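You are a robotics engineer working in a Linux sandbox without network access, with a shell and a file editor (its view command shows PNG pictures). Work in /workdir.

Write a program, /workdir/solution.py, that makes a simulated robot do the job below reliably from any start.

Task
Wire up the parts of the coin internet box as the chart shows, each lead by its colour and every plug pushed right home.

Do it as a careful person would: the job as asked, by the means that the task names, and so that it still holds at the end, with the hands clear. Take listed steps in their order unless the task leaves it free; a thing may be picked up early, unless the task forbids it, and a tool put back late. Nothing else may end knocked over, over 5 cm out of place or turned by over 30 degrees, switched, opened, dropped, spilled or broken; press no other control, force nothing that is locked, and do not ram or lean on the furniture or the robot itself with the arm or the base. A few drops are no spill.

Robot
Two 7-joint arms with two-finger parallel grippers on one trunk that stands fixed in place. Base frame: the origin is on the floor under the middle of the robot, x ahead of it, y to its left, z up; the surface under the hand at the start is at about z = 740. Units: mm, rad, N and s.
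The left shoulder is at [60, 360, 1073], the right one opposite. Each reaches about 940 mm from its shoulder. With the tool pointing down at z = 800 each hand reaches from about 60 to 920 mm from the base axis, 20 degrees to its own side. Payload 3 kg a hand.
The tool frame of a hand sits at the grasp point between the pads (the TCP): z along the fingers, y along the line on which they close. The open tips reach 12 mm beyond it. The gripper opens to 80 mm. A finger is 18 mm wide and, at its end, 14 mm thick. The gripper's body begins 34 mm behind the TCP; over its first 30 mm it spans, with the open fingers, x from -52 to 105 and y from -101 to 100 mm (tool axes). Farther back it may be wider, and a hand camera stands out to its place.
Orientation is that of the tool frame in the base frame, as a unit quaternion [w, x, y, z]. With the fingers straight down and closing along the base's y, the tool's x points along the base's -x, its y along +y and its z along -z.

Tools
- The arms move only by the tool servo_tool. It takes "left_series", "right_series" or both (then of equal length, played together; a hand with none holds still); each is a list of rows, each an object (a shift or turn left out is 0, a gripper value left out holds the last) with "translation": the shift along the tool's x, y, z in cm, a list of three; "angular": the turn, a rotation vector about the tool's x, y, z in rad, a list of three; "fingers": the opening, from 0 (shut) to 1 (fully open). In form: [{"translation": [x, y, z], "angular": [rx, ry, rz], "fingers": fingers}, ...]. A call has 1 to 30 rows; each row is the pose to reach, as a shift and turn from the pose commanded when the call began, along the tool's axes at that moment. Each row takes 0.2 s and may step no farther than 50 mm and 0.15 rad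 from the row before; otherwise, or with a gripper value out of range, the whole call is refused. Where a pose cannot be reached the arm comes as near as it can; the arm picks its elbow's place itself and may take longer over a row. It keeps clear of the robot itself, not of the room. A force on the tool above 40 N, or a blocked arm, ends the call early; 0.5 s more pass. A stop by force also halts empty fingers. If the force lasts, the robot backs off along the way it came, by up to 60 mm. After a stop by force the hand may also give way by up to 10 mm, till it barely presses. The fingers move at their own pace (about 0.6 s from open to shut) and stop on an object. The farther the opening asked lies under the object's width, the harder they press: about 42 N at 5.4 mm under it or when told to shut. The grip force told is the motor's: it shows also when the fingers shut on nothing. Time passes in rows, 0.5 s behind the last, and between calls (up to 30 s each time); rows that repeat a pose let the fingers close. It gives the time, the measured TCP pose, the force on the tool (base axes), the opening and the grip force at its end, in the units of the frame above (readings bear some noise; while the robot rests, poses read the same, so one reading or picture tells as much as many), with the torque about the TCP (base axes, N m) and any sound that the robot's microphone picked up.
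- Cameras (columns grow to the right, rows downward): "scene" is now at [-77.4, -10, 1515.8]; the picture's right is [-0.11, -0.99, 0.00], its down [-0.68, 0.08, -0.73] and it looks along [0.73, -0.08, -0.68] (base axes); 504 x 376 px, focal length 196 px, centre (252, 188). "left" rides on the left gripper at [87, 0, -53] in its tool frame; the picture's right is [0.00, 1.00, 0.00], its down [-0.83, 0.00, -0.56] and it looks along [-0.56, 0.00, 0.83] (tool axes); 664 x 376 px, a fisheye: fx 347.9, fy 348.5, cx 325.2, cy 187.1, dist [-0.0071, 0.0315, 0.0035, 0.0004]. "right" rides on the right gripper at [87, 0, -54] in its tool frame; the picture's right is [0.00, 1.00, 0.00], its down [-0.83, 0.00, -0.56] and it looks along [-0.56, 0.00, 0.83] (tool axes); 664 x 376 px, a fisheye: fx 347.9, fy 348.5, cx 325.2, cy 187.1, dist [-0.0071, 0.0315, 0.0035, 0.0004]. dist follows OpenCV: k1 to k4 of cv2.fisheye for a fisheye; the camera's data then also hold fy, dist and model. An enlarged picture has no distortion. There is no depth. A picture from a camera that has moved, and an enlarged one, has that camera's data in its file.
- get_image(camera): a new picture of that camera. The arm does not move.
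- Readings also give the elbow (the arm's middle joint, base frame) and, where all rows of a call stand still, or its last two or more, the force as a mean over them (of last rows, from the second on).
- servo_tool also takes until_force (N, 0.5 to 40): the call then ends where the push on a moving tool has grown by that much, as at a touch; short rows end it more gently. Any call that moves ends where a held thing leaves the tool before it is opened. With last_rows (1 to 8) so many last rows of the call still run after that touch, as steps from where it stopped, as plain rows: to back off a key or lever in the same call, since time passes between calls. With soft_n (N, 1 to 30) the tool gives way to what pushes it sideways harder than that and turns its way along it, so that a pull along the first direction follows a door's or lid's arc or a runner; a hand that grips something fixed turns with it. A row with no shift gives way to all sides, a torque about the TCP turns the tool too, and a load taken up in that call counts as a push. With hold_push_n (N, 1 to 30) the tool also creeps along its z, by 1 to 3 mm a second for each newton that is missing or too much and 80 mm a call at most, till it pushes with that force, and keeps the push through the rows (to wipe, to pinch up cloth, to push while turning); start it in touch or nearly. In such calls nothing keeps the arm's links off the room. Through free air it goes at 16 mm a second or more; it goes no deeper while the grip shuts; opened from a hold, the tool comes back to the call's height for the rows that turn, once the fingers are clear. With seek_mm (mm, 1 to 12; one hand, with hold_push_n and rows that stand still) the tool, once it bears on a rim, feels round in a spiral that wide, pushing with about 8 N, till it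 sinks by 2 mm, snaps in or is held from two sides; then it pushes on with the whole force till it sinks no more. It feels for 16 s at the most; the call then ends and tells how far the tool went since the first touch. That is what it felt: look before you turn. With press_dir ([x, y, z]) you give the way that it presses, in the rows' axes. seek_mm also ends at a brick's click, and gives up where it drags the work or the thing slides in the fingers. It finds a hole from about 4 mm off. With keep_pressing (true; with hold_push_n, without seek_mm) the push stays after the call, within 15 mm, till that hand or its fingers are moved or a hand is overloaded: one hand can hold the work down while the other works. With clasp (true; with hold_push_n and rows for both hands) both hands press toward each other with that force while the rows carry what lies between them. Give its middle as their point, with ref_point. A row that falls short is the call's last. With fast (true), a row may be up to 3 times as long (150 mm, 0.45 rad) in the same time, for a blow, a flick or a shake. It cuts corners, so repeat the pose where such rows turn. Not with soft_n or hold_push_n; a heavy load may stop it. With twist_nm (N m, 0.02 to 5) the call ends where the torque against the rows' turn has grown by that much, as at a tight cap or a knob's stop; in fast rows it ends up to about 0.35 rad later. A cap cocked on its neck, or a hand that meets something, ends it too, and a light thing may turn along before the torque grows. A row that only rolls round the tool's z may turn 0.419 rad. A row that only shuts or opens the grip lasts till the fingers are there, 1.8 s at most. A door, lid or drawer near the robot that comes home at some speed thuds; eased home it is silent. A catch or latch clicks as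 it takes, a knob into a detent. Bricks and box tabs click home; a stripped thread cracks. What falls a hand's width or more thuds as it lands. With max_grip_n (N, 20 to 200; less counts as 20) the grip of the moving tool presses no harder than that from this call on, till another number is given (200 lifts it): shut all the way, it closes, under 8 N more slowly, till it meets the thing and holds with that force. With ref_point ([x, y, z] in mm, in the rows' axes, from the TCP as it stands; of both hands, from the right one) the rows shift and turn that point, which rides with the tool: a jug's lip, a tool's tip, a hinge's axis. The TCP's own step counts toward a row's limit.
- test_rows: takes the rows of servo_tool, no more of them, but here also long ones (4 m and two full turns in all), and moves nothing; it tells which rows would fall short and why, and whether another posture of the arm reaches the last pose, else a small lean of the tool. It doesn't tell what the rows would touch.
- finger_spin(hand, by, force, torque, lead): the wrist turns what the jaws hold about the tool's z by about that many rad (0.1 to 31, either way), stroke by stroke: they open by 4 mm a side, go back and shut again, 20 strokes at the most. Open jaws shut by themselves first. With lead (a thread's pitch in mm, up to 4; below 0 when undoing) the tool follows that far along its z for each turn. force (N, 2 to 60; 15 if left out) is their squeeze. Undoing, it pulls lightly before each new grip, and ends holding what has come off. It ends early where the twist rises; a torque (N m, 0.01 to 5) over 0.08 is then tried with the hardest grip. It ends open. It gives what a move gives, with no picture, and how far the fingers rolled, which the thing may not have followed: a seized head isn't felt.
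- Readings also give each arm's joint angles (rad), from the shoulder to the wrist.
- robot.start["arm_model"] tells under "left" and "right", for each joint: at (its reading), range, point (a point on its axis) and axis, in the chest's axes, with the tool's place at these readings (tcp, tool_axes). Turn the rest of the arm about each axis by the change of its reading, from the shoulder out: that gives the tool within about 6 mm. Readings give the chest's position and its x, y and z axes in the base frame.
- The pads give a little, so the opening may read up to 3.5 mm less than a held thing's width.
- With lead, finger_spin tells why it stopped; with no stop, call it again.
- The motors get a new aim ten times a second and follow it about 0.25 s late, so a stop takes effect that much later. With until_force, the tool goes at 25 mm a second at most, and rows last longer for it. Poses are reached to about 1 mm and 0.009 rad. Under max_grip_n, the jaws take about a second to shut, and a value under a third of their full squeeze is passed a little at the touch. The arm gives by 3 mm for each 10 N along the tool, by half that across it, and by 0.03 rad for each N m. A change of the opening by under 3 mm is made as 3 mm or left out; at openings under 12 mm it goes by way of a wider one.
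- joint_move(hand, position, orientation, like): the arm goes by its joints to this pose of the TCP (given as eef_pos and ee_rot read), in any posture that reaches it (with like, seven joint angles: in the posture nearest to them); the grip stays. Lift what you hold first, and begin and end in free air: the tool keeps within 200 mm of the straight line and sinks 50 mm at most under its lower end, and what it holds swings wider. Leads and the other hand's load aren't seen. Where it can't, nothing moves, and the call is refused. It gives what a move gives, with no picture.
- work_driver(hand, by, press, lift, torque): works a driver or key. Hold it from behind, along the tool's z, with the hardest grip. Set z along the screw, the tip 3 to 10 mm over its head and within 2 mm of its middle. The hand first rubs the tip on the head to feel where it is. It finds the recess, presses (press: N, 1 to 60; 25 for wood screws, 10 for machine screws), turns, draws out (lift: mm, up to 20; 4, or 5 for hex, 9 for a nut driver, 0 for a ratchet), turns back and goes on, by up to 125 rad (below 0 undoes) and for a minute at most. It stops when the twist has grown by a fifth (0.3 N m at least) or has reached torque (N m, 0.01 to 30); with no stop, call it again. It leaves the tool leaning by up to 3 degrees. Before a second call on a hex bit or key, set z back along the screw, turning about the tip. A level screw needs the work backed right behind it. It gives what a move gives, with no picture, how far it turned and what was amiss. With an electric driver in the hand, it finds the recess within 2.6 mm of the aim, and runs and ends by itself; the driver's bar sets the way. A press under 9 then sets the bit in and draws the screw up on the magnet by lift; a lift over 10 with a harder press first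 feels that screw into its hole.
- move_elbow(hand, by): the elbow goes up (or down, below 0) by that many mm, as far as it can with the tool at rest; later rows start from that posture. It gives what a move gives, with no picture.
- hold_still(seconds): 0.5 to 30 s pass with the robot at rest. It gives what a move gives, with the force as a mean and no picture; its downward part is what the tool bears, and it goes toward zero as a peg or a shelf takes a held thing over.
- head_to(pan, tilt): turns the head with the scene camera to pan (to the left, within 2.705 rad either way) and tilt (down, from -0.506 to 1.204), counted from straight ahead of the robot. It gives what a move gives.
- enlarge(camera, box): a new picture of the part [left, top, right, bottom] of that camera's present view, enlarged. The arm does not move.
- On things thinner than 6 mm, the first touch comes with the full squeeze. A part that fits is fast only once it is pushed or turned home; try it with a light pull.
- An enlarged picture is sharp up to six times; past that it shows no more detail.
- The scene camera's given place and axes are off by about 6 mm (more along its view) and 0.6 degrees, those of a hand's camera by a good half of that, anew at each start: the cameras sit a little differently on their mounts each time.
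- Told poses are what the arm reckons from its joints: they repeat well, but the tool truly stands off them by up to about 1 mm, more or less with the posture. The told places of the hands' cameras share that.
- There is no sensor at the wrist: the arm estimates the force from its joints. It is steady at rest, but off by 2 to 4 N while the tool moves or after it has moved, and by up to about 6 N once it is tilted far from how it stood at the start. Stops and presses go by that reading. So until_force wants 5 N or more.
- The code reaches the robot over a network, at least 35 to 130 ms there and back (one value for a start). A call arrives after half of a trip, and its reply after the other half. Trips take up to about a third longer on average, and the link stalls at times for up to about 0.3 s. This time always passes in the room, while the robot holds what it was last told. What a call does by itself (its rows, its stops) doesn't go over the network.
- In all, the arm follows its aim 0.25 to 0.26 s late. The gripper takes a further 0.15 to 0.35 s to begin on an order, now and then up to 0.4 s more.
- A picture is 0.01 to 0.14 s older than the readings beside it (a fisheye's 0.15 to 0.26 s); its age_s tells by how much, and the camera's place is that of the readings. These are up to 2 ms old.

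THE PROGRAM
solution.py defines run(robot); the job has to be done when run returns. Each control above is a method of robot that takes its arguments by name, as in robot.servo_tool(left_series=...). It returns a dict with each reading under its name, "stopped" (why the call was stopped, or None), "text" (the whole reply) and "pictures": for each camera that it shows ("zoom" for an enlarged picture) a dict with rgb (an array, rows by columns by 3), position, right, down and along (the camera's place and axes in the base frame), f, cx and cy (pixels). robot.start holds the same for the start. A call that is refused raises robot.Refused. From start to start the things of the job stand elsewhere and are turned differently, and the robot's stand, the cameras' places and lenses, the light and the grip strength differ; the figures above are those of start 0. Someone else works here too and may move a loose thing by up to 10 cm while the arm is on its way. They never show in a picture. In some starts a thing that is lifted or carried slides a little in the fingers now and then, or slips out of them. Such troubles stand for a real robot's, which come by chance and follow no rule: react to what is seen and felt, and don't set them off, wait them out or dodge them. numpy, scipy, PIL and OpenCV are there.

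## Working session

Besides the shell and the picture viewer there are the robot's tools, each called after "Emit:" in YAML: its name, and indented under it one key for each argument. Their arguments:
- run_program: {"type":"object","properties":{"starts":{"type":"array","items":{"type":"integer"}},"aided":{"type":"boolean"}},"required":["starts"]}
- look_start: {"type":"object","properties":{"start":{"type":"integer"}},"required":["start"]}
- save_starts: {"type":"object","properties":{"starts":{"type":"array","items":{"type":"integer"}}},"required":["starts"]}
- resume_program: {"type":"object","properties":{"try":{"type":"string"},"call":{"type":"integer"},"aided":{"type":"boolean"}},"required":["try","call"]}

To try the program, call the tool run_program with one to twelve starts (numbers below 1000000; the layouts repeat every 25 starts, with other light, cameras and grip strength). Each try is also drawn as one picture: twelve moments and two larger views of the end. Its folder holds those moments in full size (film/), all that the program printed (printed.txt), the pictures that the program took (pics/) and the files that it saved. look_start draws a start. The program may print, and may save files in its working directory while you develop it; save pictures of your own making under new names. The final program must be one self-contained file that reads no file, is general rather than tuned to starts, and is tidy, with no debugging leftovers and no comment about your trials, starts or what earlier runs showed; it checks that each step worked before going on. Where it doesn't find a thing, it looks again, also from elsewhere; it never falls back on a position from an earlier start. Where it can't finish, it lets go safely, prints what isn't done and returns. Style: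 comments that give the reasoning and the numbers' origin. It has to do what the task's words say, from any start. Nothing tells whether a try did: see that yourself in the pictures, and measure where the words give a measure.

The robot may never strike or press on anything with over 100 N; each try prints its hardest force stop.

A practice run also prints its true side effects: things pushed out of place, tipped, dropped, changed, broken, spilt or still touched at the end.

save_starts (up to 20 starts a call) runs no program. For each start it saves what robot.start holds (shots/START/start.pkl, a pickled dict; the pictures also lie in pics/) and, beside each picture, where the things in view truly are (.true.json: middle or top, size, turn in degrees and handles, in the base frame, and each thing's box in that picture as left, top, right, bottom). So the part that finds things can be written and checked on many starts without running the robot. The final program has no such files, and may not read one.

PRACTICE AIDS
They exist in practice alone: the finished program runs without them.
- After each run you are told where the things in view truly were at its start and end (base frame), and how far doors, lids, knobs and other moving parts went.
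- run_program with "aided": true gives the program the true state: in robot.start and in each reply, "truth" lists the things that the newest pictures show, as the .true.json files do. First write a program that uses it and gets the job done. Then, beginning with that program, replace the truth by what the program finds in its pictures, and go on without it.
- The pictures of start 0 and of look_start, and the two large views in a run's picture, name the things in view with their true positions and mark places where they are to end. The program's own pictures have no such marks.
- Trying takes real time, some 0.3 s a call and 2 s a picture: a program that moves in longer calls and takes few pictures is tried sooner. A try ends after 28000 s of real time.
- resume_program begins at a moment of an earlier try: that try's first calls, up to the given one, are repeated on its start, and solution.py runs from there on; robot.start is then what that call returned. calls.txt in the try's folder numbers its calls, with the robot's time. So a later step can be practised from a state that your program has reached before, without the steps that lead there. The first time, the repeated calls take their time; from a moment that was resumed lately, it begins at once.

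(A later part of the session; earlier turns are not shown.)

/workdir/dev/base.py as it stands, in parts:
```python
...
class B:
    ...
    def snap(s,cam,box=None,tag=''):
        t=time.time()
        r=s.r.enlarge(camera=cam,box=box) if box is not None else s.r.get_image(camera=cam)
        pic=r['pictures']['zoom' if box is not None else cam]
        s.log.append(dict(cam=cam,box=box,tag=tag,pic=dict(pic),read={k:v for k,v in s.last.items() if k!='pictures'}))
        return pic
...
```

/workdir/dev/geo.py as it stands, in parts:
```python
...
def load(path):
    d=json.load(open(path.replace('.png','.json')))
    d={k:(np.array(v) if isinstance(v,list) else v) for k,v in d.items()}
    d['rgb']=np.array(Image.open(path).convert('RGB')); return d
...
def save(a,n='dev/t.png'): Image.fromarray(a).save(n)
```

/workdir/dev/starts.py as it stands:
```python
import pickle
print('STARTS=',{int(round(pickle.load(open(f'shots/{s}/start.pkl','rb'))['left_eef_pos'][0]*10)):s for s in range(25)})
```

```bash
cd /workdir && cat dev/geo.py dev/show.py dev/tr.py; for s in 0 2 8 3 24 4; do echo "== $s"; cat runs/012_start$s/log.txt | cut -c1-400 | head -40; done
```

```text
import numpy as np, cv2, json, pickle
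from PIL import Image
def load(path):
    d=json.load(open(path.replace('.png','.json')))
    d={k:(np.array(v) if isinstance(v,list) else v) for k,v in d.items()}
    d['rgb']=np.array(Image.open(path).convert('RGB')); return d
def axes(p): return np.array([p['right'],p['down'],p['along']])
def project(p,X):
    c=(np.asarray(X,float)-p['position'])@axes(p).T
    if p.get('model')=='fisheye':
        r=np.hypot(c[...,0],c[...,1])+1e-9; th=np.arctan2(r,c[...,2]); k=p['dist']
        td=th*(1+k[0]*th**2+k[1]*th**4+k[2]*th**6+k[3]*th**8)
        return np.stack([p['f']*td*c[...,0]/r+p['cx'],p['fy']*td*c[...,1]/r+p['cy']],-1)
    z=np.maximum(c[...,2],1e-3)
    return np.stack([p['f']*c[...,0]/z+p['cx'],p['f']*c[...,1]/z+p['cy']],-1)
def ray(p,u,v):
    d=np.array([(u-p['cx'])/p['f'],(v-p['cy'])/p['f'],1])@axes(p); return d/np.linalg.norm(d)
def tri(obs):
    A=np.zeros((3,3));b=np.zeros(3)
    for p,u,v in obs:
        d=ray(p,u,v);M=np.eye(3)-np.outer(d,d);A+=M;b+=M@p['position']
    return np.linalg.solve(A,b)
def rect(p,o,eu,ev,w,h):
    g=np.array(o,float)+np.arange(w)[None,:,None]*np.array(eu,float)+np.arange(h)[:,None,None]*np.array(ev,float)
    uv=project(p,g).astype('float32')
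    return cv2.remap(p['rgb'],uv[...,0],uv[...,1],cv2.INTER_LINEAR)
def save(a,n='dev/t.png'): Image.fromarray(a).save(n)
import sys
from geo import *
L=pickle.load(open(sys.argv[1]+'/log.pkl','rb'))
if len(sys.argv)>2: L=[L[int(i)] for i in sys.argv[2].split(',')]
S=400;ims=[]
for l in L:
    a=l['pic']['rgb']
    if l['cam']!='scene': a=a[::-1,::-1]
    k=S/max(a.shape); a=cv2.resize(a,None,fx=k,fy=k,interpolation=cv2.INTER_AREA)
    o=np.zeros((S,S,3),'uint8');o[:a.shape[0],:a.shape[1]]=a; cv2.putText(o,str(l['tag']),(4,18),0,.55,(255,255,0),1); ims.append(o)
n=min(4,len(ims))
while len(ims)%n: ims.append(ims[0]*0)
save(np.vstack([np.hstack(ims[i:i+n]) for i in range(0,len(ims),n)]))
import json,glob
for s in range(30):
    seen={}
    for f in glob.glob(f'shots/{s}/pics/*.true.json'):
        for t in json.load(open(f))['things']:
            if 'plug' in t['name'] or 'lead' not in t['name']:
                seen[(t['name'],tuple(t['centre']))]=t
    print(s,' '.join(f"{k[0][0]}{'U' if t['size'][0]>16 else ''}({k[1][0]:.0f},{k[1][1]:.0f},{k[1][2]:.0f}|{t['yaw']:.0f},{t['tilt']})" for k,t in sorted(seen.items())))
== 0
path [ 500.  420. 1030.    0.    0.] [ 0.5 -0.4  0.5] None [-2.0, 2.8, -1.8] 80.0 [0.086, -0.265, -0.215, 2.466, -0.07, 0.935, -0.08] None
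path [ 709. -120.  950.    9.   25.] [-0.1 -1.3  0. ] None [0.7, 1.1, -0.8] 64.0 [0.283, 0.422, 0.063, 1.967, -0.307, 0.335, 0.449] None
path [ 709. -120.  823.    9.   25.] [-0.4  0.1  0.4] None [1.6, -0.2, -0.8] 64.0 [0.375, 0.681, -0.054, 1.927, -0.379, 0.113, 0.55] None
path [ 749. -120.  783.    9.   25.] [-0.1 -0.1 -0.1] None [1.8, -0.3, -0.8] 64.0 [0.328, 0.853, -0.023, 1.726, -0.358, 0.141, 0.504] None
path [ 749. -120.  763.    9.   25.] [-0.2 -0.6 -0.2] None [1.4, 0.3, 0.2] 64.0 [0.339, 0.901, -0.037, 1.703, -0.358, 0.113, 0.511] None
grip 26.9
path [ 655. -130.  764.  -45.   25.] [-0.4 -0.2  0.4] None [3.0, 0.6, -0.5] 26.9 [0.97, 0.838, -0.555, 1.936, -0.073, 0.361, 1.45] None
path [ 625. -130. 1034.    0.  -20.] [-0.4 -0.9  0.1] None [0.8, 0.3, 0.3] 47.8 [0.581, 0.44, -0.286, 1.532, 0.222, 1.524, 0.253] None
TRUTH white plug [654.0, -127.0, 746.0] 69.0 90 [740.0, 752.0]
path [ 673. -539.  950.   -8.   25.] [-0.2 -0.4 -0.3] None [1.8, 1.6, -2.0] 64.0 [0.059, 0.311, -0.321, 2.157, 0.501, 0.288, -0.539] None
path [ 673. -539.  823.   -8.   25.] [-0.1 -1.   0.5] None [1.2, -0.7, 0.2] 64.0 [-0.173, 0.586, -0.024, 2.082, 0.81, 0.049, -0.85] None
path [ 713. -539.  783.   -8.   25.] [ 0.  -0.1 -0.1] None [1.0, 0.0, 0.3] 64.0 [-0.147, 0.757, -0.044, 1.902, 0.775, 0.065, -0.796] None
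path [ 713. -539.  763.   -8.   25.] [ 0.2 -0.3  0.3] None [2.7, -0.5, -0.7] 64.0 [-0.178, 0.805, -0.005, 1.876, 0.782, 0.033, -0.817] None
grip 26.9
path [ 670. -540.  764.   40.   25.] [-0.4 -0.4  0.6] None [0.5, -0.1, 1.3] 26.9 [-0.656, 0.752, 0.358, 1.96, 0.517, 0.302, -1.599] None
path [ 640. -540. 1034.    0.  -20.] [-0.9 -0.3  0.1] None [1.3, -0.2, 0.8] 47.8 [-0.239, 0.424, -0.04, 1.536, -0.077, 1.52, -0.255] None
TRUTH red plug [670.0, -546.0, 746.0] -73.0 90 [740.0, 752.0]
== 2
path [ 500.  420. 1030.    0.    0.] [0.  0.4 0. ] None [2.3, -0.6, -1.0] 79.9 [0.016, -0.264, -0.15, 2.47, -0.044, 0.934, -0.105] None
path [ 735. -204.  950.  175.  -35.] [-0.2  0.8 -0.3] None [-1.9, 1.4, -2.3] 64.1 [0.101, 0.337, 0.148, 1.991, -0.792, 0.607, -1.696] None
path [ 735. -204.  950.  175.  -35.] [0.2 0.  0.2] None [-2.1, 0.4, -0.8] 64.1 [0.033, 0.435, 0.157, 1.969, -0.981, 0.248, -1.997] None
path [ 735. -204.  823.  175.  -35.] [-0.4  0.9 -0.4] None [-2.1, 0.8, 0.4] 64.1 [0.23, 0.707, -0.101, 1.824, -1.363, 0.086, -1.545] None
path [ 775. -204.  783.  175.  -35.] [-2.6 -0.6  1.6] None [-8.4, -0.2, 4.5] 63.6 [0.175, 0.873, -0.052, 1.646, -1.285, 0.094, -1.653] None
path [ 775. -204.  763.  175.  -35.] [-2.5  0.6  3.9] None [-10.4, 1.1, 8.0] 63.6 [0.201, 0.92, -0.089, 1.607, -1.325, 0.059, -1.59] None
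grip 27.1
path [ 668. -198.  764.  135.  -35.] [-0.5  0.3  0. ] None [-2.7, 0.6, 3.6] 27.1 [0.464, 0.721, -0.161, 1.925, -1.117, 0.494, -0.993] None
path [ 640. -200. 1034.    0.  -20.] [ 0.2  0.3 -0.5] None [-0.8, 2.6, 1.2] 48.0 [0.375, 0.463, -0.136, 1.518, 0.059, 1.543, -0.017] None
path [ 640. -200. 1034.    0.  -20.] [ 0.5  0.3 -0.7] None [-0.1, 3.3, -0.2] 48.0 [0.372, 0.417, -0.159, 1.553, 0.14, 1.524, 0.185] None
TRUTH red plug [670.0, -192.0, 746.0] 64.0 90 [740.0, 752.0]
== 8
path [ 500.  420. 1030.    0.    0.] [ 0.3  0.3 -0.1] None [-1.0, -2.9, 1.1] 79.9 [0.063, -0.264, -0.195, 2.468, -0.059, 0.934, -0.093] None
path [709. -90. 950.   3.  25.] [-0.8 -0.1  0.2] None [0.6, 1.7, 1.8] 64.0 [0.379, 0.454, 0.017, 1.899, -0.393, 0.408, 0.675] None
path [709. -90. 823.   3.  25.] [0.1 0.3 0.8] None [1.1, 0.9, -0.4] 64.0 [0.454, 0.703, -0.091, 1.859, -0.473, 0.19, 0.794] None
path [749. -90. 783.   3.  25.] [-0.6 -0.7 -0.5] None [-0.6, 1.5, 1.0] 64.0 [0.403, 0.876, -0.058, 1.66, -0.442, 0.215, 0.738] None
path [749. -90. 763.   3.  25.] [0.2 0.2 0.2] None [0.4, 2.9, 0.1] 64.0 [0.414, 0.923, -0.072, 1.632, -0.442, 0.192, 0.75] None
grip 27.1
path [680. -80. 764. -60.  25.] [ 0.1 -0.2  0.4] None [-0.2, -0.4, -0.2] 27.1 [0.897, 0.932, -0.461, 1.63, -0.108, 0.675, 1.737] None
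path [ 650.  -80. 1034.    0.  -20.] [-0.2  0.4  0.8] None [2.2, 2.2, 0.0] 47.9 [0.478, 0.585, -0.108, 1.286, 0.187, 1.6, 0.349] None
TRUTH red plug [679.0, -75.0, 746.0] 56.0 90 [740.0, 752.0]
path [ 723. -401.  950.  183.  -35.] [-0.9  0.4  0.1] None [0.5, 1.7, -0.9] 64.0 [0.106, 0.291, -0.066, 2.089, -0.812, 0.419, -1.82] None
path [ 723. -401.  950.  183.  -35.] [-0.3  2.   0.4] None [2.7, 1.7, -0.3] 64.0 [-0.56, 0.41, 0.433, 2.147, -0.571, 0.024, -2.845] None
path [ 723. -401.  823.  183.  -35.] [-0.2 -0.8  0. ] None [1.7, 3.5, 1.1] 64.0 [-0.169, 0.677, -0.017, 2.059, -0.644, -0.244, -2.7] None
path [ 763. -401.  783.  183.  -35.] [-0.8  0.4 -0.6] None [-0.3, 1.5, 1.1] 64.0 [-0.183, 0.848, 0.017, 1.859, -0.642, -0.202, -2.704] None
path [ 763. -401.  763.  183.  -35.] [ 0.1  0.1 -0.1] None [1.6, 1.3, 2.6] 64.0 [-0.159, 0.899, -0.014, 1.829, -0.634, -0.232, -2.697] None
grip 0.0
path [ 678. -422.  764.  225.  -35.] [-0.8  0.6 -0.4] None [1.2, 3.5, -1.5] 0.0 [-0.543, 1.049, 0.26, 1.421, -2.461, -0.567, -1.775] None
path [ 650. -420. 1034.    0.  -20.] [  13.1    0.5 -133.5] None [0.9, 1.5, 0.8] 47.9 [-0.684, 0.941, 0.517, 1.466, -2.857, -0.562, -1.419] None
path [ 650. -420. 1034.    0.  -20.] [  23.6  -14.9 -142.2] None [1.0, 2.3, -0.2] 47.9 [0.222, 0.702, -0.438, 1.538, -2.868, -0.567, 0.515] None
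TRUTH red plug [738.0, -345.0, 747.0] -50.0 86 [739.0, 755.0]
== 3
path [ 520. -450. 1030.    0.    0.] [ 0.7  1.  -0.1] None [-2.4, 1.6, 1.4] 79.9 [0.014, -0.188, -0.199, 2.393, -0.045, 0.934, -0.157] None
path [703. 111. 950.   2.  25.] [ 0.2  0.3 -0.6] None [0.2, 1.5, 0.0] 64.1 [0.386, 0.422, -0.016, 1.946, -0.429, 0.403, 0.773] None
path [703. 111. 823.   2.  25.] [0.5 0.4 0.1] None [-1.9, 1.2, 0.0] 64.1 [0.468, 0.679, -0.131, 1.904, -0.518, 0.185, 0.909] None
path [743. 111. 783.   2.  25.] [0.5 0.4 0. ] None [-2.2, 2.4, 0.0] 64.1 [0.414, 0.848, -0.096, 1.709, -0.483, 0.208, 0.855] None
path [743. 111. 763.   2.  25.] [0.5 0.5 0.3] None [-0.6, 0.9, 1.1] 64.1 [0.424, 0.895, -0.112, 1.686, -0.483, 0.182, 0.869] None
grip 26.9
path [670. 111. 764.  40.  25.] [ 0.  -0.2  0.2] None [-0.8, 2.4, 0.6] 26.9 [0.817, 0.82, -0.41, 1.857, -0.314, 0.38, 1.536] None
path [ 640.  111. 1034.    0.  -20.] [-0.3  0.  -0.1] None [0.7, 0.7, 1.0] 48.0 [0.407, 0.499, -0.052, 1.421, 0.143, 1.548, 0.33] None
TRUTH grey plug [674.0, 113.0, 746.0] 264.0 90 [740.0, 752.0]
{'stopped': None, 'text': 'left hand would fall short: row 2, 3 (row 2: joint 7 at its end (1 is at the shoulder); short by 2.0 mm and 0.698 rad; no clear posture reaches the last pose from here)', 'left hand would fall short': 'row 2, 3 (row 2: joint 7 at its end (1 is at the shoulder); short by 2.0 mm and 0.698 rad; no clear posture reaches the last pose from here)', 'truth': [{'name': 'blue lea
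{'stopped': None, 'text': 'every row is in reach', 'every row is in reach': '', 'truth': [{'name': 'blue lead', 'centre': [657.0, 154.0, 743.0], 'corners': [[640.0, 297.0, 746.0], [640.0, 297.0, 746.0], [673.0, 11.0, 746.0], [673.0, 11.0, 746.0]], 'top_z': 746.0}, {'name': 'blue plug', 'centre': [637.0, 321.0, 746.0], 'size': [15.0, 13.0, 51.0], 'yaw': 7.0, 'tilt': 90, 'foot_top_z': [740.0, 753.0]
== 24
path [ 520. -450. 1030.    0.    0.] [-0.5 -0.5 -0.1] None [0.1, -0.2, -1.0] 80.0 [-0.044, -0.188, -0.148, 2.393, -0.031, 0.935, -0.171] None
path [ 570.   40. 1034.    0.  -20.] [-0.6  0.1 -0.6] None [-0.2, -1.5, 1.4] 80.0 [0.344, 0.391, 0.194, 1.602, 0.098, 1.463, 0.508] None
TRUTH blue plug [551.0, -15.0, 727.0] 224.0 59 [706.0, 747.0]
path [658. 286. 839.  53.  25.] [0.4 0.1 0.3] None [-0.1, -1.6, -1.1] 40.0 [0.529, 0.508, -0.379, 2.124, -0.562, 0.407, 1.639] None
path [658. 286. 759.  53.  25.] [ 0.  -0.4  0.4] None [-0.3, -1.8, -1.4] 40.0 [0.539, 0.714, -0.396, 2.061, -0.569, 0.274, 1.716] None
grip 14.0
path [658. 286. 799.  53.  25.] [-0.4 -0.1 -0.9] None [0.4, -0.7, -1.9] 14.0 [0.541, 0.611, -0.394, 2.1, -0.56, 0.335, 1.674] None
TRUTH blue plug [662.0, 291.0, 787.0] 52.0 90 [780.0, 793.0]
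== 4
path [ 500.  420. 1030.    0.    0.] [ 0.2  0.3 -0.3] None [-0.2, 1.2, 1.5] 80.1 [0.108, -0.267, -0.241, 2.468, -0.073, 0.934, -0.082] None
path [ 605. -523.  843.    0.  -35.] [-0.5  0.1  0.2] None [0.1, -1.7, -0.2] 63.9 [-0.162, 0.717, -0.099, 1.588, -0.08, 1.431, -0.22] None
path [ 605. -523.  763.    0.  -35.] [ 0.2 -0.2  0. ] None [-0.2, 0.5, 0.0] 63.9 [-0.169, 0.869, -0.093, 1.55, -0.075, 1.319, -0.209] None
grip 27.0
path [ 598. -523.  761.    0.   27.] [-0.4 -0.2  3.6] None [-1.1, -0.4, 9.3] 26.9 [-0.686, 0.674, 0.365, 2.358, 0.091, -0.3, -0.541] None
path [ 598. -523.  821.    0.   27.] [-0.1 -0.3  0.3] None [-0.6, 1.1, 3.6] 63.9 [-0.73, 0.501, 0.415, 2.419, 0.094, -0.183, -0.503] None
TRUTH yellow plug [616.0, -525.0, 746.0] -88.0 90 [740.0, 753.0]
path [ 619. -525.  843.    2.  -35.] [ 0.7 -0.8  1.1] None [0.0, 0.0, 0.0] 63.9 [-0.209, 0.754, -0.033, 1.513, -0.134, 1.464, -0.218] None
path [ 619. -525.  763.    2.  -35.] [ 0.7 -0.4  0.4] None [0.6, -2.1, 0.3] 63.9 [-0.211, 0.904, -0.033, 1.475, -0.133, 1.354, -0.206] None
grip 26.9
path [ 612. -526.  761.    2.   27.] [0.3 0.1 1.4] None [-3.7, 0.1, 3.0] 26.9 [-0.679, 0.693, 0.342, 2.306, -0.002, -0.255, -0.49] None
path [ 612. -526.  821.    2.   27.] [0. 0. 0.] None [-0.4, 1.5, 3.1] 63.9 [-0.742, 0.527, 0.412, 2.37, -0.003, -0.148, -0.457] None
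TRUTH yellow plug [630.0, -527.0, 748.0] -85.0 90 [740.0, 757.0]
```

```bash
cd /workdir && cat solution.py | sed -n 60,200p; python3 dev/show.py runs/012_start4; cp dev/t.png dev/t2.png; python3 dev/show.py runs/012_start24; python3 dev/tr.py
```

```text
        return [(np.array(t['centre']),t['yaw']+90,t['tilt']) for t in r['truth'] if t['name']==name+' plug']
def truth(b,h,name,near):
    r=b.r.get_image(camera=h)
    T=[t for t in r['truth'] if t['name']==name+' plug']
    if not T: P('TRUTH none'); return np.array(near),0
    t=min(T,key=lambda t:np.linalg.norm(np.array(t['centre'][:2])-near[:2]))
    P('TRUTH',t['name'],t['centre'],t['yaw']+90,t['tilt'],t['foot_top_z']); return np.array(t['centre']),t['yaw']+90
STARTS= {5257: 0, 6405: 1, 5859: 2, 6584: 3, 5512: 4, 5626: 5, 5098: 6, 5692: 7, 5344: 8, 4086: 9, 5144: 10, 5894: 11, 5097: 12, 5286: 13, 5743: 14, 5317: 15, 6111: 16, 5886: 17, 5297: 18, 5591: 19, 6095: 20, 6596: 21, 5026: 22, 6411: 23, 5686: 24}
def path(b,h,keys,f=None,step=25):
    rows=[];p0,R0=b.cmd[h];cur=b.key[h]
    for k in keys:
        k=np.array(k,float);n=int(max(1,np.ceil(np.linalg.norm(k[:3]-cur[:3])/step),np.ceil(np.hypot(*(k[3:]-cur[3:]))/7.5)))
        for i in range(1,n+1):
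            q=cur+(k-cur)*i/n;R=toolR(q[3],q[4])
            rows.append((q[:3],R))
        cur=k
    for i in range(0,len(rows),20):
        p0,R0=b.cmd[h]
        rr=[dict(translation=list(R0.T@(p-p0)/10),angular=list(Rot.from_matrix(R0.T@R).as_rotvec()),**({} if f is None else {'fingers':f})) for p,R in rows[i:i+20]]
        b.last=b.r.servo_tool(**{h+'_series':rr}); b.cmd[h]=rows[i:i+20][-1]
        P('path',np.round(cur),np.round(b.pose(h)[0]-b.cmd[h][0],1),b.last['stopped'],b.last[h+'_contact_force'],b.last[h+'_opening'],b.last[h+'_joint angles'],b.last.get('heard'))
    b.key[h]=cur
def key(x,y,e,yaw,pitch,flip=False):
    R=toolR(yaw,pitch); low=R@[9*np.sign(pitch),0,12]
    return np.array([x-low[0],y-low[1],740+e-low[2],yaw,pitch])
UP=np.array([0,0,1.,0,0])
def top(b,h,name,x,y):
    R=toolR(0,-20); p=b.campose([x,y,746],380,R); path(b,h,[b.key[h]+120*UP,[*p,0,-20]],step=45); b.hold(.5); b.look(h,[x,y,746],188,name); return truth(b,h,name,[x,y,0])
def reloc(b,h,name,c,head,legs,flip=0):
    side=90 if 0<head%360<180 else -90; yaw=(head-side+180)%360-180
    def K(x,y,hd,e):
        d=Rz(np.radians(yaw+hd-head))@[-3.5,0,0]
        return key(x+d[0],y+d[1],e,yaw+hd-head+flip,-35 if flip else 25)
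    k=K(c[0],c[1],head,8.5)
    path(b,h,[[k[0]-40,k[1],950,k[3],k[4]]],f=.8,step=45); path(b,h,[k+[-40,0,60,0,0]]); b.hold(.5); b.look(h,c,150,'hover')
    path(b,h,[k+20*UP]); path(b,h,[k],step=5)
    b.last=b.r.servo_tool(**{h+'_series':[{'fingers':0}]},max_grip_n=20); P('grip',b.last[h+'_opening'])
    path(b,h,[k+15*UP]+[K(x,y,hd,e) for x,y,hd,e in legs])
    b.last=b.r.servo_tool(**{h+'_series':[{'fingers':.6}]},max_grip_n=200)
    return top(b,h,name,*legs[-1][:2])
def run(robot):
    b=B(robot); b.key={h:np.r_[b.pose(h)[0],0,0] for h in ('left','right')}
    s=STARTS[int(round(robot.start['left_eef_pos'][0]*10))]
    if s in (0,2,8,4): path(b,'left',[[500,420,1030,0,0]],step=45)
    else: path(b,'right',[[520,-450,1030,0,0]],step=45)
    if s==0:
        reloc(b,'right','white',[749,-120,746],99,[(650,-130,60,30),(655,-130,45,9)])
        reloc(b,'right','red',[713,-539,746],-98,[(620,-520,-70,20),(670,-540,-50,9)])
    if s==2:
        reloc(b,'right','red',[778,-204,746],85,[(720,-204,85,25),(620,-230,60,20),(670,-200,45,9)],flip=180)
    if s==8:
        reloc(b,'right','red',[749,-90,746],93,[(620,-110,60,40),(680,-80,30,9)])
        reloc(b,'right','red',[766,-401,746],-87,[(610,-380,-60,12),(680,-420,-45,9)],flip=180)
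    if s==3:
        reloc(b,'left','grey',[743,111,746],-88,[(660,111,-60,25),(670,111,-50,9)])
        r=robot.test_rows(left_series=[{'translation':[0,0,0],'angular':[0,0,-1.5]},{'translation':[0,0,0],'angular':[0,0,-3.0]},{'translation':[-40,0,0]}]); P(r)
        r=robot.test_rows(left_series=[{'translation':[0,0,0],'angular':[0,0,-0.5]}]); P(r)
    if s==24:
        h='left'; top(b,h,'blue',600,40); b.save()
        k=key(681,287,4.5,66,25); k[:2]=[658+0.5,292-6]; k[3]=81-28
        path(b,h,[k+80*UP],f=.5,step=45); path(b,h,[k]); b.last=b.r.servo_tool(**{h+'_series':[{'fingers':0}]}); P('grip',b.last[h+'_opening'])
        path(b,h,[k+40*UP]); b.hold(.5); b.look(h,b.pose(h)[0]+[0,0,-13],56,'oblique'); truth(b,h,'blue',[658,292,0])
    if s==4:
        h='right'; c=np.array([602,-523,746.]); hd=-90
        for i in range(2):
            k0=key(c[0]+3.5,c[1],8.5,hd+90,-35); k0[:2]=k0[:2]
            path(b,h,[k0+80*UP],f=.8,step=45); path(b,h,[k0]); b.last=b.r.servo_tool(**{h+'_series':[{'fingers':0}]},max_grip_n=20); P('grip',b.last[h+'_opening'])
            rel=toolR(k0[3],k0[4]).T@(c-k0[:3]); ks=[]
            for pt,z in ((-35,760),(-15,760),(5,760),(27,750)): ks.append([*(np.array([c[0]+10,c[1],z])-toolR(k0[3],pt)@rel),k0[3],pt])
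            path(b,h,ks); b.hold(.5); b.look(h,c,100,'rolled'); b.last=b.r.servo_tool(**{h+'_series':[{'fingers':.8}]},max_grip_n=200)
            path(b,h,[b.key[h]+60*UP]); b.hold(.5); b.look(h,c,100,'let go'); c,hd=truth(b,h,'yellow',c); hd-=360 if hd>180 else 0
    b.save()
0 b(681,287,746|1,90) b(685,-48,746|-179,90) g(748,28,746|180,90) r(713,-539,746|172,90) r(752,-230,746|-6,90) w(749,-120,746|9,90) wU(766,-429,746|-177,90) y(615,-438,746|178,90) y(634,157,746|-2,90)
1 b(602,-132,746|173,90) b(658,198,746|-9,90) g(755,-19,746|175,90) r(718,-599,746|170,90) r(772,-292,746|-10,90) w(687,-55,746|8,90) wU(735,-363,746|-172,90) y(618,-596,746|179,90) y(634,-1,746|-7,90)
2 b(665,10,746|173,90) b(706,342,746|-7,90) g(708,55,746|175,90) r(747,-513,746|176,90) r(778,-204,746|-5,90) w(666,-93,746|18,90) wU(772,-386,747|-160,88) y(634,187,746|0,90) y(638,-408,746|-180,90)
3 b(637,321,746|7,90) b(676,-12,746|-173,90) g(743,111,746|-178,90) r(647,-127,746|17,90) r(742,-423,746|-160,90) wU(713,-313,746|176,90) w(724,-3,746|-3,90) y(608,-405,746|176,90) y(648,188,746|-4,90)
4 b(766,224,746|1,90) b(771,-111,746|-179,90) g(712,-109,746|-178,90) r(637,-601,746|177,90) r(651,-290,746|-3,90) w(682,-203,746|14,90) wU(762,-504,746|-166,90) y(600,72,746|0,90) y(602,-523,746|-180,90)
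5 b(619,-68,746|132,90) b(767,206,746|6,90) g(690,54,746|180,90) r(633,-372,746|175,90) r(656,-61,746|-5,90) wU(693,-300,746|164,90) w(772,0,747|-18,88) y(735,162,746|8,90) y(750,-431,746|-180,90)
6 b(641,286,746|1,90) b(645,-48,746|-179,90) g(720,21,746|-180,90) r(643,-443,746|176,90) r(663,-133,746|-4,90) w(760,-28,746|1,90) wU(765,-339,746|-179,90) y(725,-488,746|178,90) y(744,107,746|-2,90)
7 b(652,8,746|176,90) b(678,341,746|-4,90) g(687,39,746|178,90) r(652,-185,747|30,88) r(756,-475,746|-165,90) wU(646,-366,746|152,90) w(656,-73,746|26,90) y(627,136,746|0,90) y(630,-459,746|-180,90)
8 b(645,31,746|177,90) b(666,366,746|-3,90) g(740,50,746|-178,90) r(749,-90,746|3,90) r(766,-401,746|-177,90) w(707,-47,746|2,90) wU(719,-358,746|-178,90) y(597,-386,746|180,90) y(601,209,746|0,90)
9 b(658,-85,746|169,90) b(726,243,746|-11,90) g(748,-52,746|-177,90) r(752,-484,746|179,90) r(755,-173,746|-1,90) w(685,-151,746|6,90) wU(719,-460,746|-174,90) y(617,-63,746|4,90) y(655,-657,746|-176,90)
10 b(745,109,746|13,90) b(769,-223,746|-177,90) g(695,-16,746|175,90) r(669,-563,746|179,90) r(675,-252,746|-1,90) w(719,-35,746|7,90) wU(752,-344,746|-174,90) y(595,-531,746|179,90) y(609,64,746|-1,90)
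11 b(680,378,746|15,90) b(762,54,746|-168,90) g(715,33,746|173,90) r(703,-549,746|169,90) r(761,-243,746|-11,90) w(599,-24,746|6,90) wU(636,-333,746|-174,90) y(704,-466,746|177,90) y(705,125,748|17,85)
12 b(660,208,746|1,90) b(666,-126,746|-179,90) g(739,-41,746|-176,90) r(666,-541,746|175,90) r(688,-231,746|-5,90) w(699,-107,746|0,90) wU(702,-418,746|-180,90) y(595,109,746|2,90) y(615,-485,746|-178,90)
13 b(670,401,746|3,90) b(683,67,746|-178,90) g(735,103,746|-176,90) r(658,-392,746|176,90) r(675,-81,746|-4,90) w(707,-3,746|3,90) wU(722,-314,746|-180,90) y(737,-415,746|169,90) y(744,179,746|-1,90)
14 b(642,232,746|3,90) b(658,-102,746|-177,90) g(724,4,746|174,90) r(670,-462,746|160,90) r(773,-168,747|-23,87) w(759,-56,746|-7,90) wU(760,-368,746|179,90) y(597,-504,746|180,90) y(600,91,746|0,90)
15 b(669,-1,746|172,90) b(717,331,746|-8,90) g(711,1,746|-177,90) r(741,-543,746|-177,90) r(778,-239,746|-2,90) w(753,-152,746|1,90) wU(770,-462,746|-177,89) y(694,124,746|1,90) y(710,-471,746|-179,90)
16 b(662,265,746|-2,90) b(666,-70,746|-175,90) g(747,28,746|-175,90) r(761,-523,746|179,90) r(765,-212,746|-2,90) w(708,-71,746|11,90) wU(749,-379,749|179,93) y(630,-482,746|179,90) y(641,113,746|-3,90)
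17 b(603,-75,746|178,90) b(618,260,746|-2,90) g(723,58,746|176,90) r(665,-225,746|13,90) r(736,-528,746|-167,90) w(730,-106,746|4,90) wU(736,-417,747|170,87) y(684,66,746|9,90) y(777,-522,746|-171,90)
18 b(689,138,746|16,90) b(767,-189,746|-173,90) g(711,-40,746|171,90) r(745,-564,746|176,90) r(777,-254,746|-6,90) w(695,-202,746|12,90) wU(766,-506,746|-169,88) y(632,-492,746|179,90) y(643,103,746|-1,90)
19 b(670,2,746|169,90) b(739,330,746|-11,90) g(718,12,746|179,90) r(679,-157,747|11,87) r(735,-462,746|-170,90) wU(737,-362,746|-179,90) w(760,-53,746|-8,90) y(634,-476,746|169,90) y(745,108,746|-11,90)
20 b(598,-45,746|172,90) b(641,285,746|1,90) g(696,9,746|-176,90) r(619,-489,746|173,90) r(655,-179,746|-7,90) wU(713,-421,746|176,90) w(731,-111,746|-4,90) y(602,204,746|8,90) y(610,-389,746|178,90)
21 b(717,327,746|7,90) b(754,-5,746|-173,90) g(695,-55,746|173,90) r(740,-243,746|2,90) r(755,-554,746|-178,90) w(691,-142,746|6,90) wU(725,-452,746|-174,90) y(597,-474,746|177,90) y(628,120,746|-3,90)
22 b(678,91,746|176,90) b(702,425,746|-4,90) g(745,85,746|-179,90) r(741,-122,746|3,90) r(759,-433,746|-177,90) w(675,-21,746|4,90) wU(701,-331,746|-176,90) y(610,-383,746|178,90) y(633,211,746|-2,90)
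23 b(679,273,746|2,90) b(688,-62,746|-178,90) g(690,43,746|-178,90) r(692,-478,746|169,90) r(749,-172,746|-11,90) wU(764,-391,746|178,90) w(773,-80,746|-2,90) y(670,-589,746|172,90) y(751,1,746|-8,90)
24 b(551,-15,727|134,59) b(658,292,746|-9,90) g(749,46,746|175,90) r(669,-194,746|11,90) r(731,-499,746|-169,90) w(714,-76,746|2,90) wU(726,-387,746|-178,90) y(596,86,746|3,90) y(637,-507,746|-176,90)
25 b(681,287,746|1,90) b(685,-48,746|-179,90) g(748,28,746|180,90) r(713,-539,746|172,90) r(752,-230,746|-6,90) w(749,-120,746|9,90) wU(766,-429,746|-177,90) y(615,-438,746|178,90) y(634,157,746|-2,90)
26 b(602,-132,746|173,90) b(658,198,746|-9,90) g(755,-19,746|175,90) r(718,-599,746|170,90) r(772,-292,746|-10,90) w(687,-55,746|8,90) wU(735,-363,746|-172,90) y(618,-596,746|179,90) y(634,-1,746|-7,90)
27 b(665,10,746|173,90) b(706,342,746|-7,90) g(708,55,746|175,90) r(747,-513,746|176,90) r(778,-204,746|-5,90) w(666,-93,746|18,90) wU(772,-386,747|-160,88) y(634,187,746|0,90) y(638,-408,746|-180,90)
28 b(637,321,746|7,90) b(676,-12,746|-173,90) g(743,111,746|-178,90) r(647,-127,746|17,90) r(742,-423,746|-160,90) wU(713,-313,746|176,90) w(724,-3,746|-3,90) y(608,-405,746|176,90) y(648,188,746|-4,90)
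29 b(766,224,746|1,90) b(771,-111,746|-179,90) g(712,-109,746|-178,90) r(637,-601,746|177,90) r(651,-290,746|-3,90) w(682,-203,746|14,90) wU(762,-504,746|-166,90) y(600,72,746|0,90) y(602,-523,746|-180,90)
```

View /workdir/dev/t2.png

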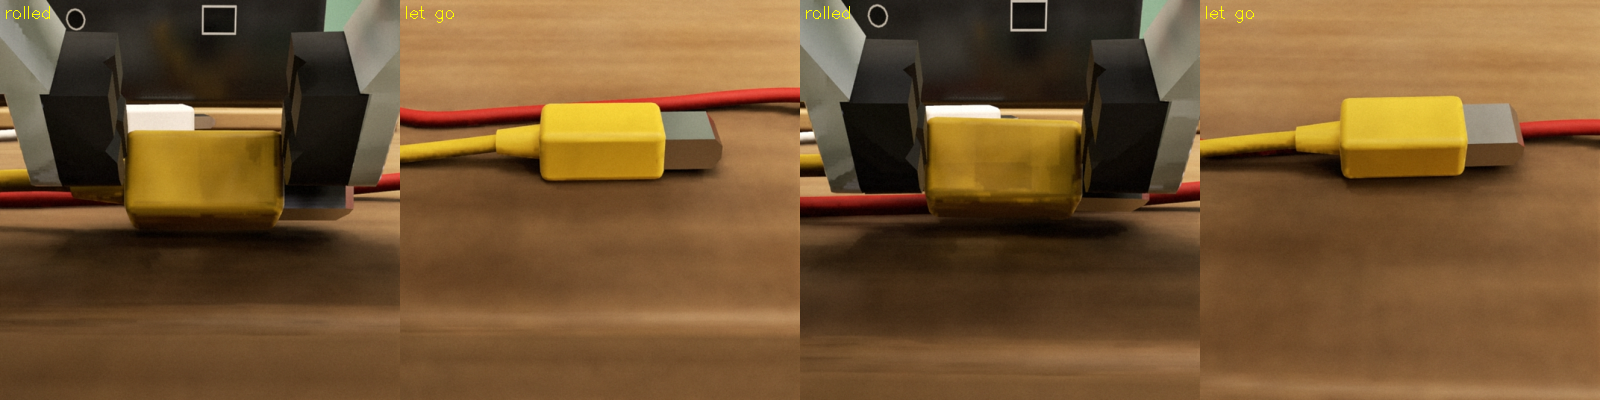

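View /workdir/dev/t.png

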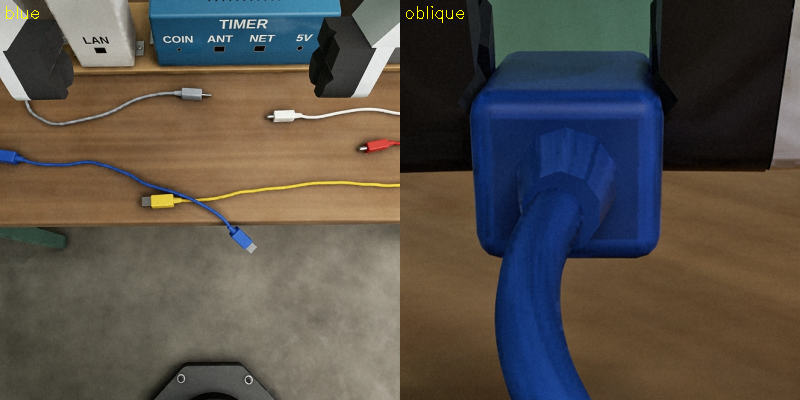

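```bash
cd /workdir && cat > dev/t.py <<'E'
from geo import *
import glob
ims=[]
for s in range(0,30):
    f=glob.glob(f'shots/{s}/pics/*left.png')[0]
    a=np.array(Image.open(f).convert('RGB'))[::-1,::-1]
    a=cv2.resize(a,(320,181),interpolation=cv2.INTER_AREA);cv2.putText(a,str(s),(4,18),0,.55,(255,255,0),1);ims.append(a)
save(np.vstack([np.hstack(ims[i:i+5]) for i in range(0,30,5)]))
for s in range(0,30,4):
    p=pickle.load(open(f'shots/{s}/start.pkl','rb'))
    for h in ('left','right'):
        q=p['pictures'][h]; 
        from scipy.spatial.transform import Rotation as Rot
        w,x,y,z=p[h+'_ee_rot'];R=Rot.from_quat([x,y,z,w]).as_matrix()
        print(s,h,np.round(R.T@(np.array(q['position'])-p[h+'_eef_pos']),1),np.round(R.T@q['along'],3),round(q['f'],1),round(q['fy'],1),round(q['cx'],1),round(q['cy'],1),np.round(q['dist'],3))
print(p['arm_model']['left'])
E
python3 dev/t.py
```

```text
0 left [ 87.6   1.1 -52.6] [-0.563  0.001  0.827] 347.9 348.5 325.2 187.1 [-0.007  0.032  0.004  0.   ]
0 right [ 86.1   1.4 -53.3] [-0.563  0.001  0.827] 347.9 348.5 325.2 187.1 [-0.007  0.032  0.004  0.   ]
4 left [ 86.9   0.9 -53.1] [-0.562 -0.002  0.827] 347.9 348.5 325.2 187.1 [-0.007  0.032  0.004  0.   ]
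4 right [ 85.9   1.3 -53.1] [-0.561 -0.002  0.828] 347.9 348.5 325.2 187.1 [-0.007  0.032  0.004  0.   ]
8 left [ 86.3  -0.6 -53.1] [-0.564  0.     0.826] 347.9 348.5 325.2 187.1 [-0.007  0.032  0.004  0.   ]
8 right [ 86.8  -1.1 -53.4] [-0.564  0.     0.826] 347.9 348.5 325.2 187.1 [-0.007  0.032  0.004  0.   ]
12 left [ 86.8  -0.9 -52.9] [-0.562  0.     0.827] 347.9 348.5 325.2 187.1 [-0.007  0.032  0.004  0.   ]
12 right [ 87.6  -1.1 -53.3] [-0.562  0.001  0.827] 347.9 348.5 325.2 187.1 [-0.007  0.032  0.004  0.   ]
16 left [ 86.7  -0.9 -53.5] [-0.562  0.     0.827] 347.9 348.5 325.2 187.1 [-0.007  0.032  0.004  0.   ]
16 right [ 87.1  -1.  -53.4] [-0.561 -0.     0.828] 347.9 348.5 325.2 187.1 [-0.007  0.032  0.004  0.   ]
20 left [ 86.4  -0.3 -53.4] [-0.562 -0.     0.827] 347.9 348.5 325.2 187.1 [-0.007  0.032  0.004  0.   ]
20 right [ 87.1  -1.1 -53.3] [-0.564 -0.     0.826] 347.9 348.5 325.2 187.1 [-0.007  0.032  0.004  0.   ]
24 left [ 86.2  -0.8 -52.9] [-0.562  0.001  0.827] 347.9 348.5 325.2 187.1 [-0.007  0.032  0.004  0.   ]
24 right [ 86.9  -1.7 -53.1] [-0.562  0.001  0.827] 347.9 348.5 325.2 187.1 [-0.007  0.032  0.004  0.   ]
28 left [ 86.8   0.8 -53. ] [-0.563 -0.     0.826] 347.9 348.5 325.2 187.1 [-0.007  0.032  0.004  0.   ]
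28 right [ 86.    0.9 -53.2] [-0.563  0.     0.827] 347.9 348.5 325.2 187.1 [-0.007  0.032  0.004  0.   ]
{'at': [0.1206, -0.28833, 0.15568, 2.3185, 0.04939, 1.10828, 0.24801], 'range': [[-2.86234, 2.86234], [-1.72788, 1.72788], [-2.86234, 2.86234], [0.10472, 3.03687], [-2.86234, 2.86234], [-0.57596, 3.12414], [-3.64774, 2.07694]], 'point': [[60.0, 360.0, 0.0], [60.0, 360.0, 0.0], [-29.2, 370.8, 303.0], [46.8, 348.7, 326.1], [414.7, 251.4, 228.6], [414.7, 251.4, 228.6], [500.0, 229.8, 121.7]], 'axis': [[0.0, 0.0, -1.0], [0.1203, 0.9927, 0.0], [0.2823, -0.0342, -0.9587], [0.2664, 0.9629, 0.0441], [-0.8677, 0.2196, 0.4459], [0.2453, 0.9694, -0.0001], [-0.0003, 0.0002, 1.0]], 'slides': [False, False, False, False, False, False, False], 'tcp': [500.0, 229.8, 21.7], 'tool_axes': [[-1.0, -0.0001, -0.0003], [-0.0001, 1.0, -0.0002], [0.0003, -0.0002, -1.0]]}
```

View /workdir/dev/t.png

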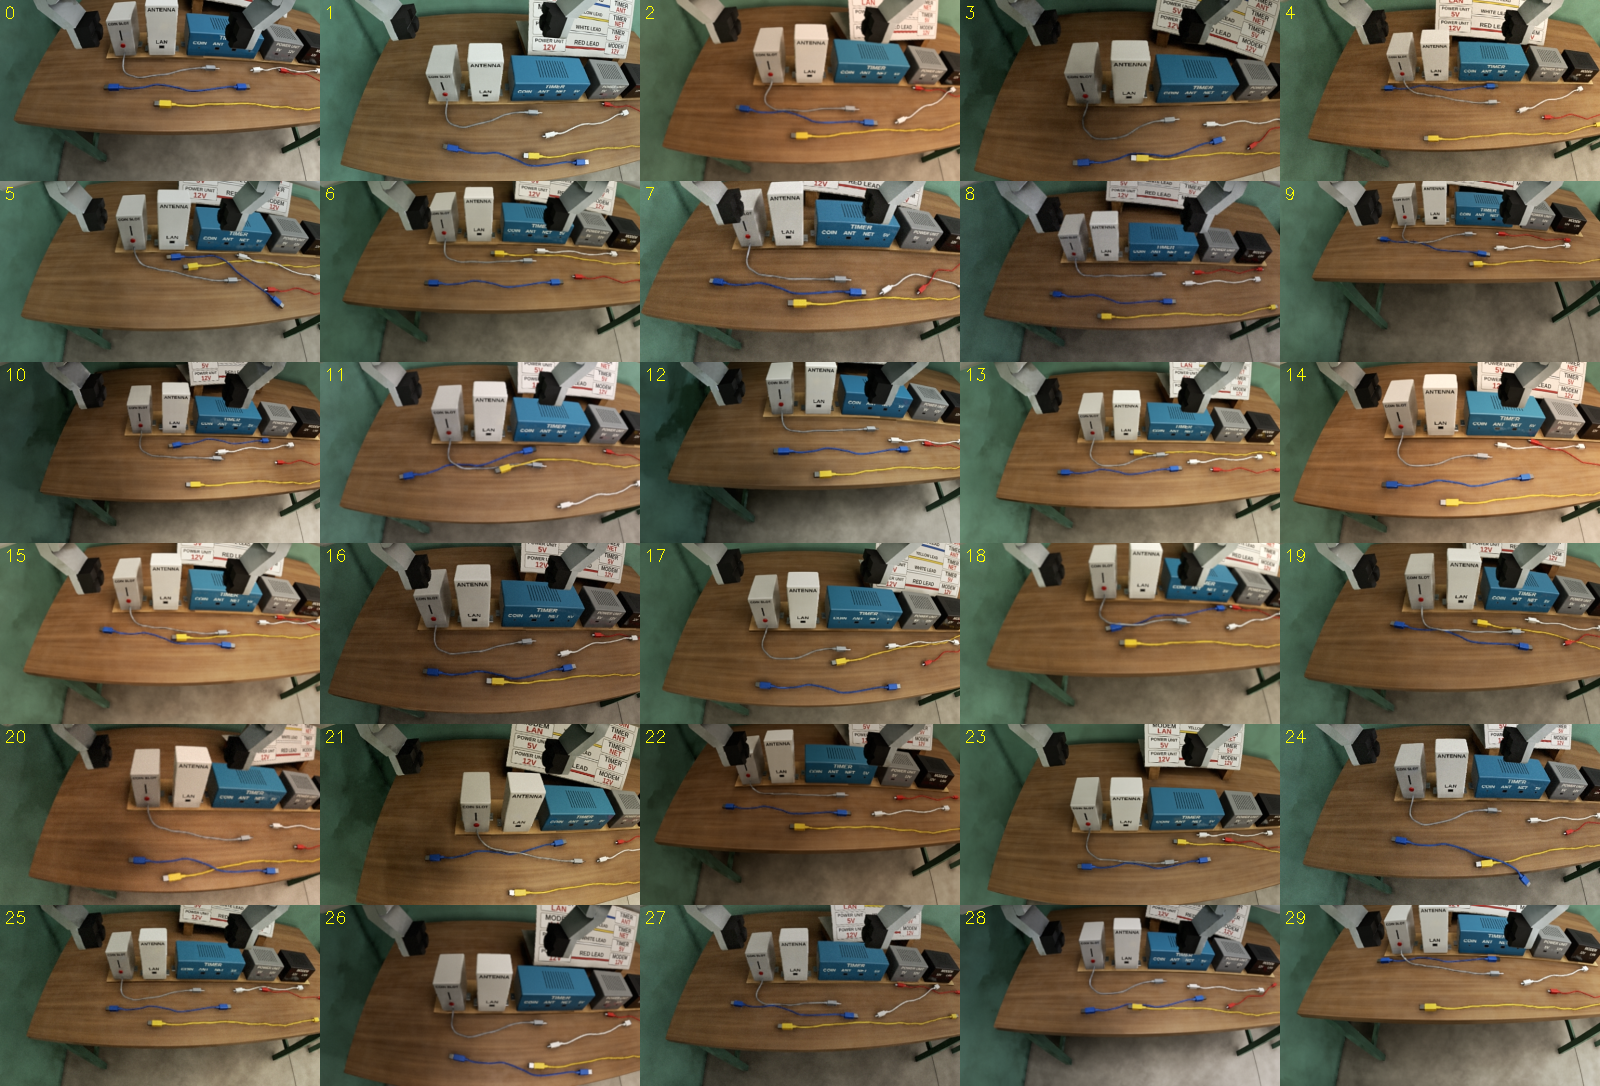

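```bash
cd /workdir && ls runs/012_start0 runs/012_start0/pics runs/012_start0/film; cut -c1-260 runs/012_start0/calls.txt | head -12; cat runs/012_start0/pics/*zoom*.json | head -c 900; python3 - <<'E'
import pickle,numpy as np
from scipy.spatial.transform import Rotation as Rot
import glob,json
for f in sorted(glob.glob('runs/005*/log.pkl'))+sorted(glob.glob('runs/006*/log.pkl')):
  for l in pickle.load(open(f,'rb'))[:8]:
    h=l['cam']
    if h=='scene':continue
    p=l['read'];q=l['pic'];w,x,y,z=p[h+'_ee_rot'];R=Rot.from_quat([x,y,z,w]).as_matrix()
    print(h,l['box'],np.round(R.T@(np.array(q['position'])-p[h+'_eef_pos']),2),np.round(R.T@q['along'],4),q['f'],q['cx'],q['cy'],q['rgb'].shape)
for t in json.load(open(glob.glob('shots/0/pics/*scene.true.json')[0]))['things']:
    if 'plug' not in t['name']: print({k:v for k,v in t.items() if k!='box'})
E
```

```text
runs/012_start0:
calls.txt
film
film.png
log.pkl
log.txt
pics
printed.txt
solution.py

runs/012_start0/film:
00_0s.png
01_5s.png
02_5s.png
03_10s.png
04_17s.png
05_23s.png
06_23s.png
07_29s.png
08_35s.png
09_41s.png
10_41s.png
11_43s.png

runs/012_start0/pics:
000_left.json
000_left.png
000_right.json
000_right.png
000_scene.json
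000_scene.png
006_zoom.json
006_zoom.png
017_zoom.json
017_zoom.png
018_right.json
018_right.png
023_zoom.json
023_zoom.png
033_zoom.json
033_zoom.png
034_right.json
034_right.png
1 2.6 s servo_tool
2 5.2 s servo_tool
3 7.8 s servo_tool
4 8.9 s hold_still
5 9.1 s enlarge
6 10.4 s servo_tool
7 11.8 s servo_tool
8 14.8 s servo_tool
9 17.3 s servo_tool
10 18.4 s servo_tool
11 21.6 s servo_tool
12 22.8 s hold_still
{"position": [609.3, -134.6, 834.6], "right": [-0.158, 0.9874, 0.0017], "down": [0.5044, 0.0792, 0.8598], "along": [0.8489, 0.1368, -0.5106], "f": 665.9, "cx": 365.2, "cy": 354.7, "age_s": 0.209}{"position": [561.8, -128.8, 1114.0], "right": [0.0007, 1.0, 0.0007], "down": [0.9689, -0.0008, 0.2474], "along": [0.2474, 0.0005, -0.9689], "f": 495.4, "cx": 332.3, "cy": 330.9, "age_s": 0.212}{"position": [572.8, -523.8, 834.9], "right": [0.1383, 0.9904, 0.0024], "down": [0.5049, -0.0726, 0.8601], "along": [0.852, -0.1177, -0.5101], "f": 667.0, "cx": 302.0, "cy": 354.8, "age_s": 0.227}{"position": [576.8, -538.2, 1114.2], "right": [0.0024, 1.0, 0.0015], "down": [0.9697, -0.0026, 0.2444], "along": [0.2444, 0.0008, -0.9697], "f": 494.7, "cx": 332.3, "cy": 329.8, "age_s": 0.213}left [215, 76, 435, 296] [ 88.23  -0.11 -53.85] [-5.615e-01  7.000e-04  8.275e-01] 978.4 332.5 335.4 (664, 664, 3)
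left [235, 76, 455, 296] [ 88.23  -0.21 -53.85] [-5.615e-01  6.000e-04  8.275e-01] 966.9 268.4 335.5 (664, 664, 3)
left [289, 97, 401, 209] [ 88.23  -0.21 -53.85] [-5.615e-01  6.000e-04  8.275e-01] 1992.3 212.6 536.1 (664, 664, 3)
left [268, 130, 380, 242] [ 87.3    0.67 -52.89] [-0.5617  0.001   0.8273] 2024.8 339.1 338.6 (664, 664, 3)
left [269, 131, 381, 243] [ 87.83   0.93 -53.01] [-5.621e-01  6.000e-04  8.271e-01] 2027.6 333.2 332.7 (664, 664, 3)
left [269, 131, 381, 243] [ 87.59   0.58 -52.79] [-0.563   0.0027  0.8265] 2027.6 333.2 332.7 (664, 664, 3)
left [268, 131, 380, 243] [ 87.64   1.12 -52.76] [-5.627e-01  2.000e-04  8.267e-01] 2024.8 339.1 332.3 (664, 664, 3)
left [268, 131, 380, 243] [ 87.39   1.17 -52.27] [-0.5634  0.002   0.8263] 2024.8 339.1 332.3 (664, 664, 3)
left [215, 76, 435, 296] [ 88.16  -0.2  -53.6 ] [-0.5627  0.002   0.8267] 978.4 332.5 335.4 (664, 664, 3)
left [184, 46, 464, 326] [ 87.55   0.98 -53.01] [-0.5619  0.0014  0.8272] 734.7 335.0 334.8 (664, 664, 3)
left [183, 47, 463, 327] [ 87.17   0.79 -52.25] [-0.5642  0.0019  0.8256] 735.0 337.7 332.2 (664, 664, 3)
left [184, 48, 464, 328] [ 88.12   0.63 -53.06] [-5.614e-01  8.000e-04  8.276e-01] 734.7 335.0 329.6 (664, 664, 3)
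left [183, 48, 463, 328] [ 87.42   0.7  -52.4 ] [-0.5638  0.0017  0.8259] 734.7 337.6 329.6 (664, 664, 3)
left [184, 46, 464, 326] [ 87.68   1.1  -53.  ] [-5.624e-01  8.000e-04  8.268e-01] 734.7 335.0 334.8 (664, 664, 3)
left [184, 47, 464, 327] [ 87.27   0.94 -52.51] [-5.636e-01  6.000e-04  8.260e-01] 735.0 335.1 332.2 (664, 664, 3)
left [185, 45, 465, 325] [ 87.97   0.62 -53.03] [-0.5631  0.0019  0.8264] 733.9 332.3 337.4 (664, 664, 3)
{'name': 'blue lead', 'centre': [683.0, 119.0, 743.0], 'corners': [[682.0, 263.0, 746.0], [682.0, 263.0, 746.0], [685.0, -25.0, 746.0], [685.0, -25.0, 746.0]], 'top_z': 746.0}
{'name': 'yellow lead', 'centre': [625.0, -140.0, 742.0], 'corners': [[634.0, 133.0, 746.0], [616.0, -414.0, 746.0], [616.0, -414.0, 746.0], [634.0, 133.0, 746.0]], 'top_z': 746.0}
{'name': 'white lead', 'centre': [761.0, -274.0, 743.0], 'corners': [[753.0, -141.0, 746.0], [753.0, -141.0, 746.0], [765.0, -408.0, 746.0], [765.0, -408.0, 746.0]], 'top_z': 746.0}
{'name': 'red lead', 'centre': [734.0, -385.0, 743.0], 'corners': [[750.0, -252.0, 746.0], [716.0, -518.0, 746.0], [716.0, -518.0, 746.0], [750.0, -252.0, 746.0]], 'top_z': 746.0}
{'name': 'grey lead', 'centre': [738.0, 184.0, 746.0], 'corners': [[735.0, 266.0, 744.0], [748.0, 52.0, 746.0], [748.0, 52.0, 746.0], [792.0, 270.0, 764.0]], 'top_z': 765.0}
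```

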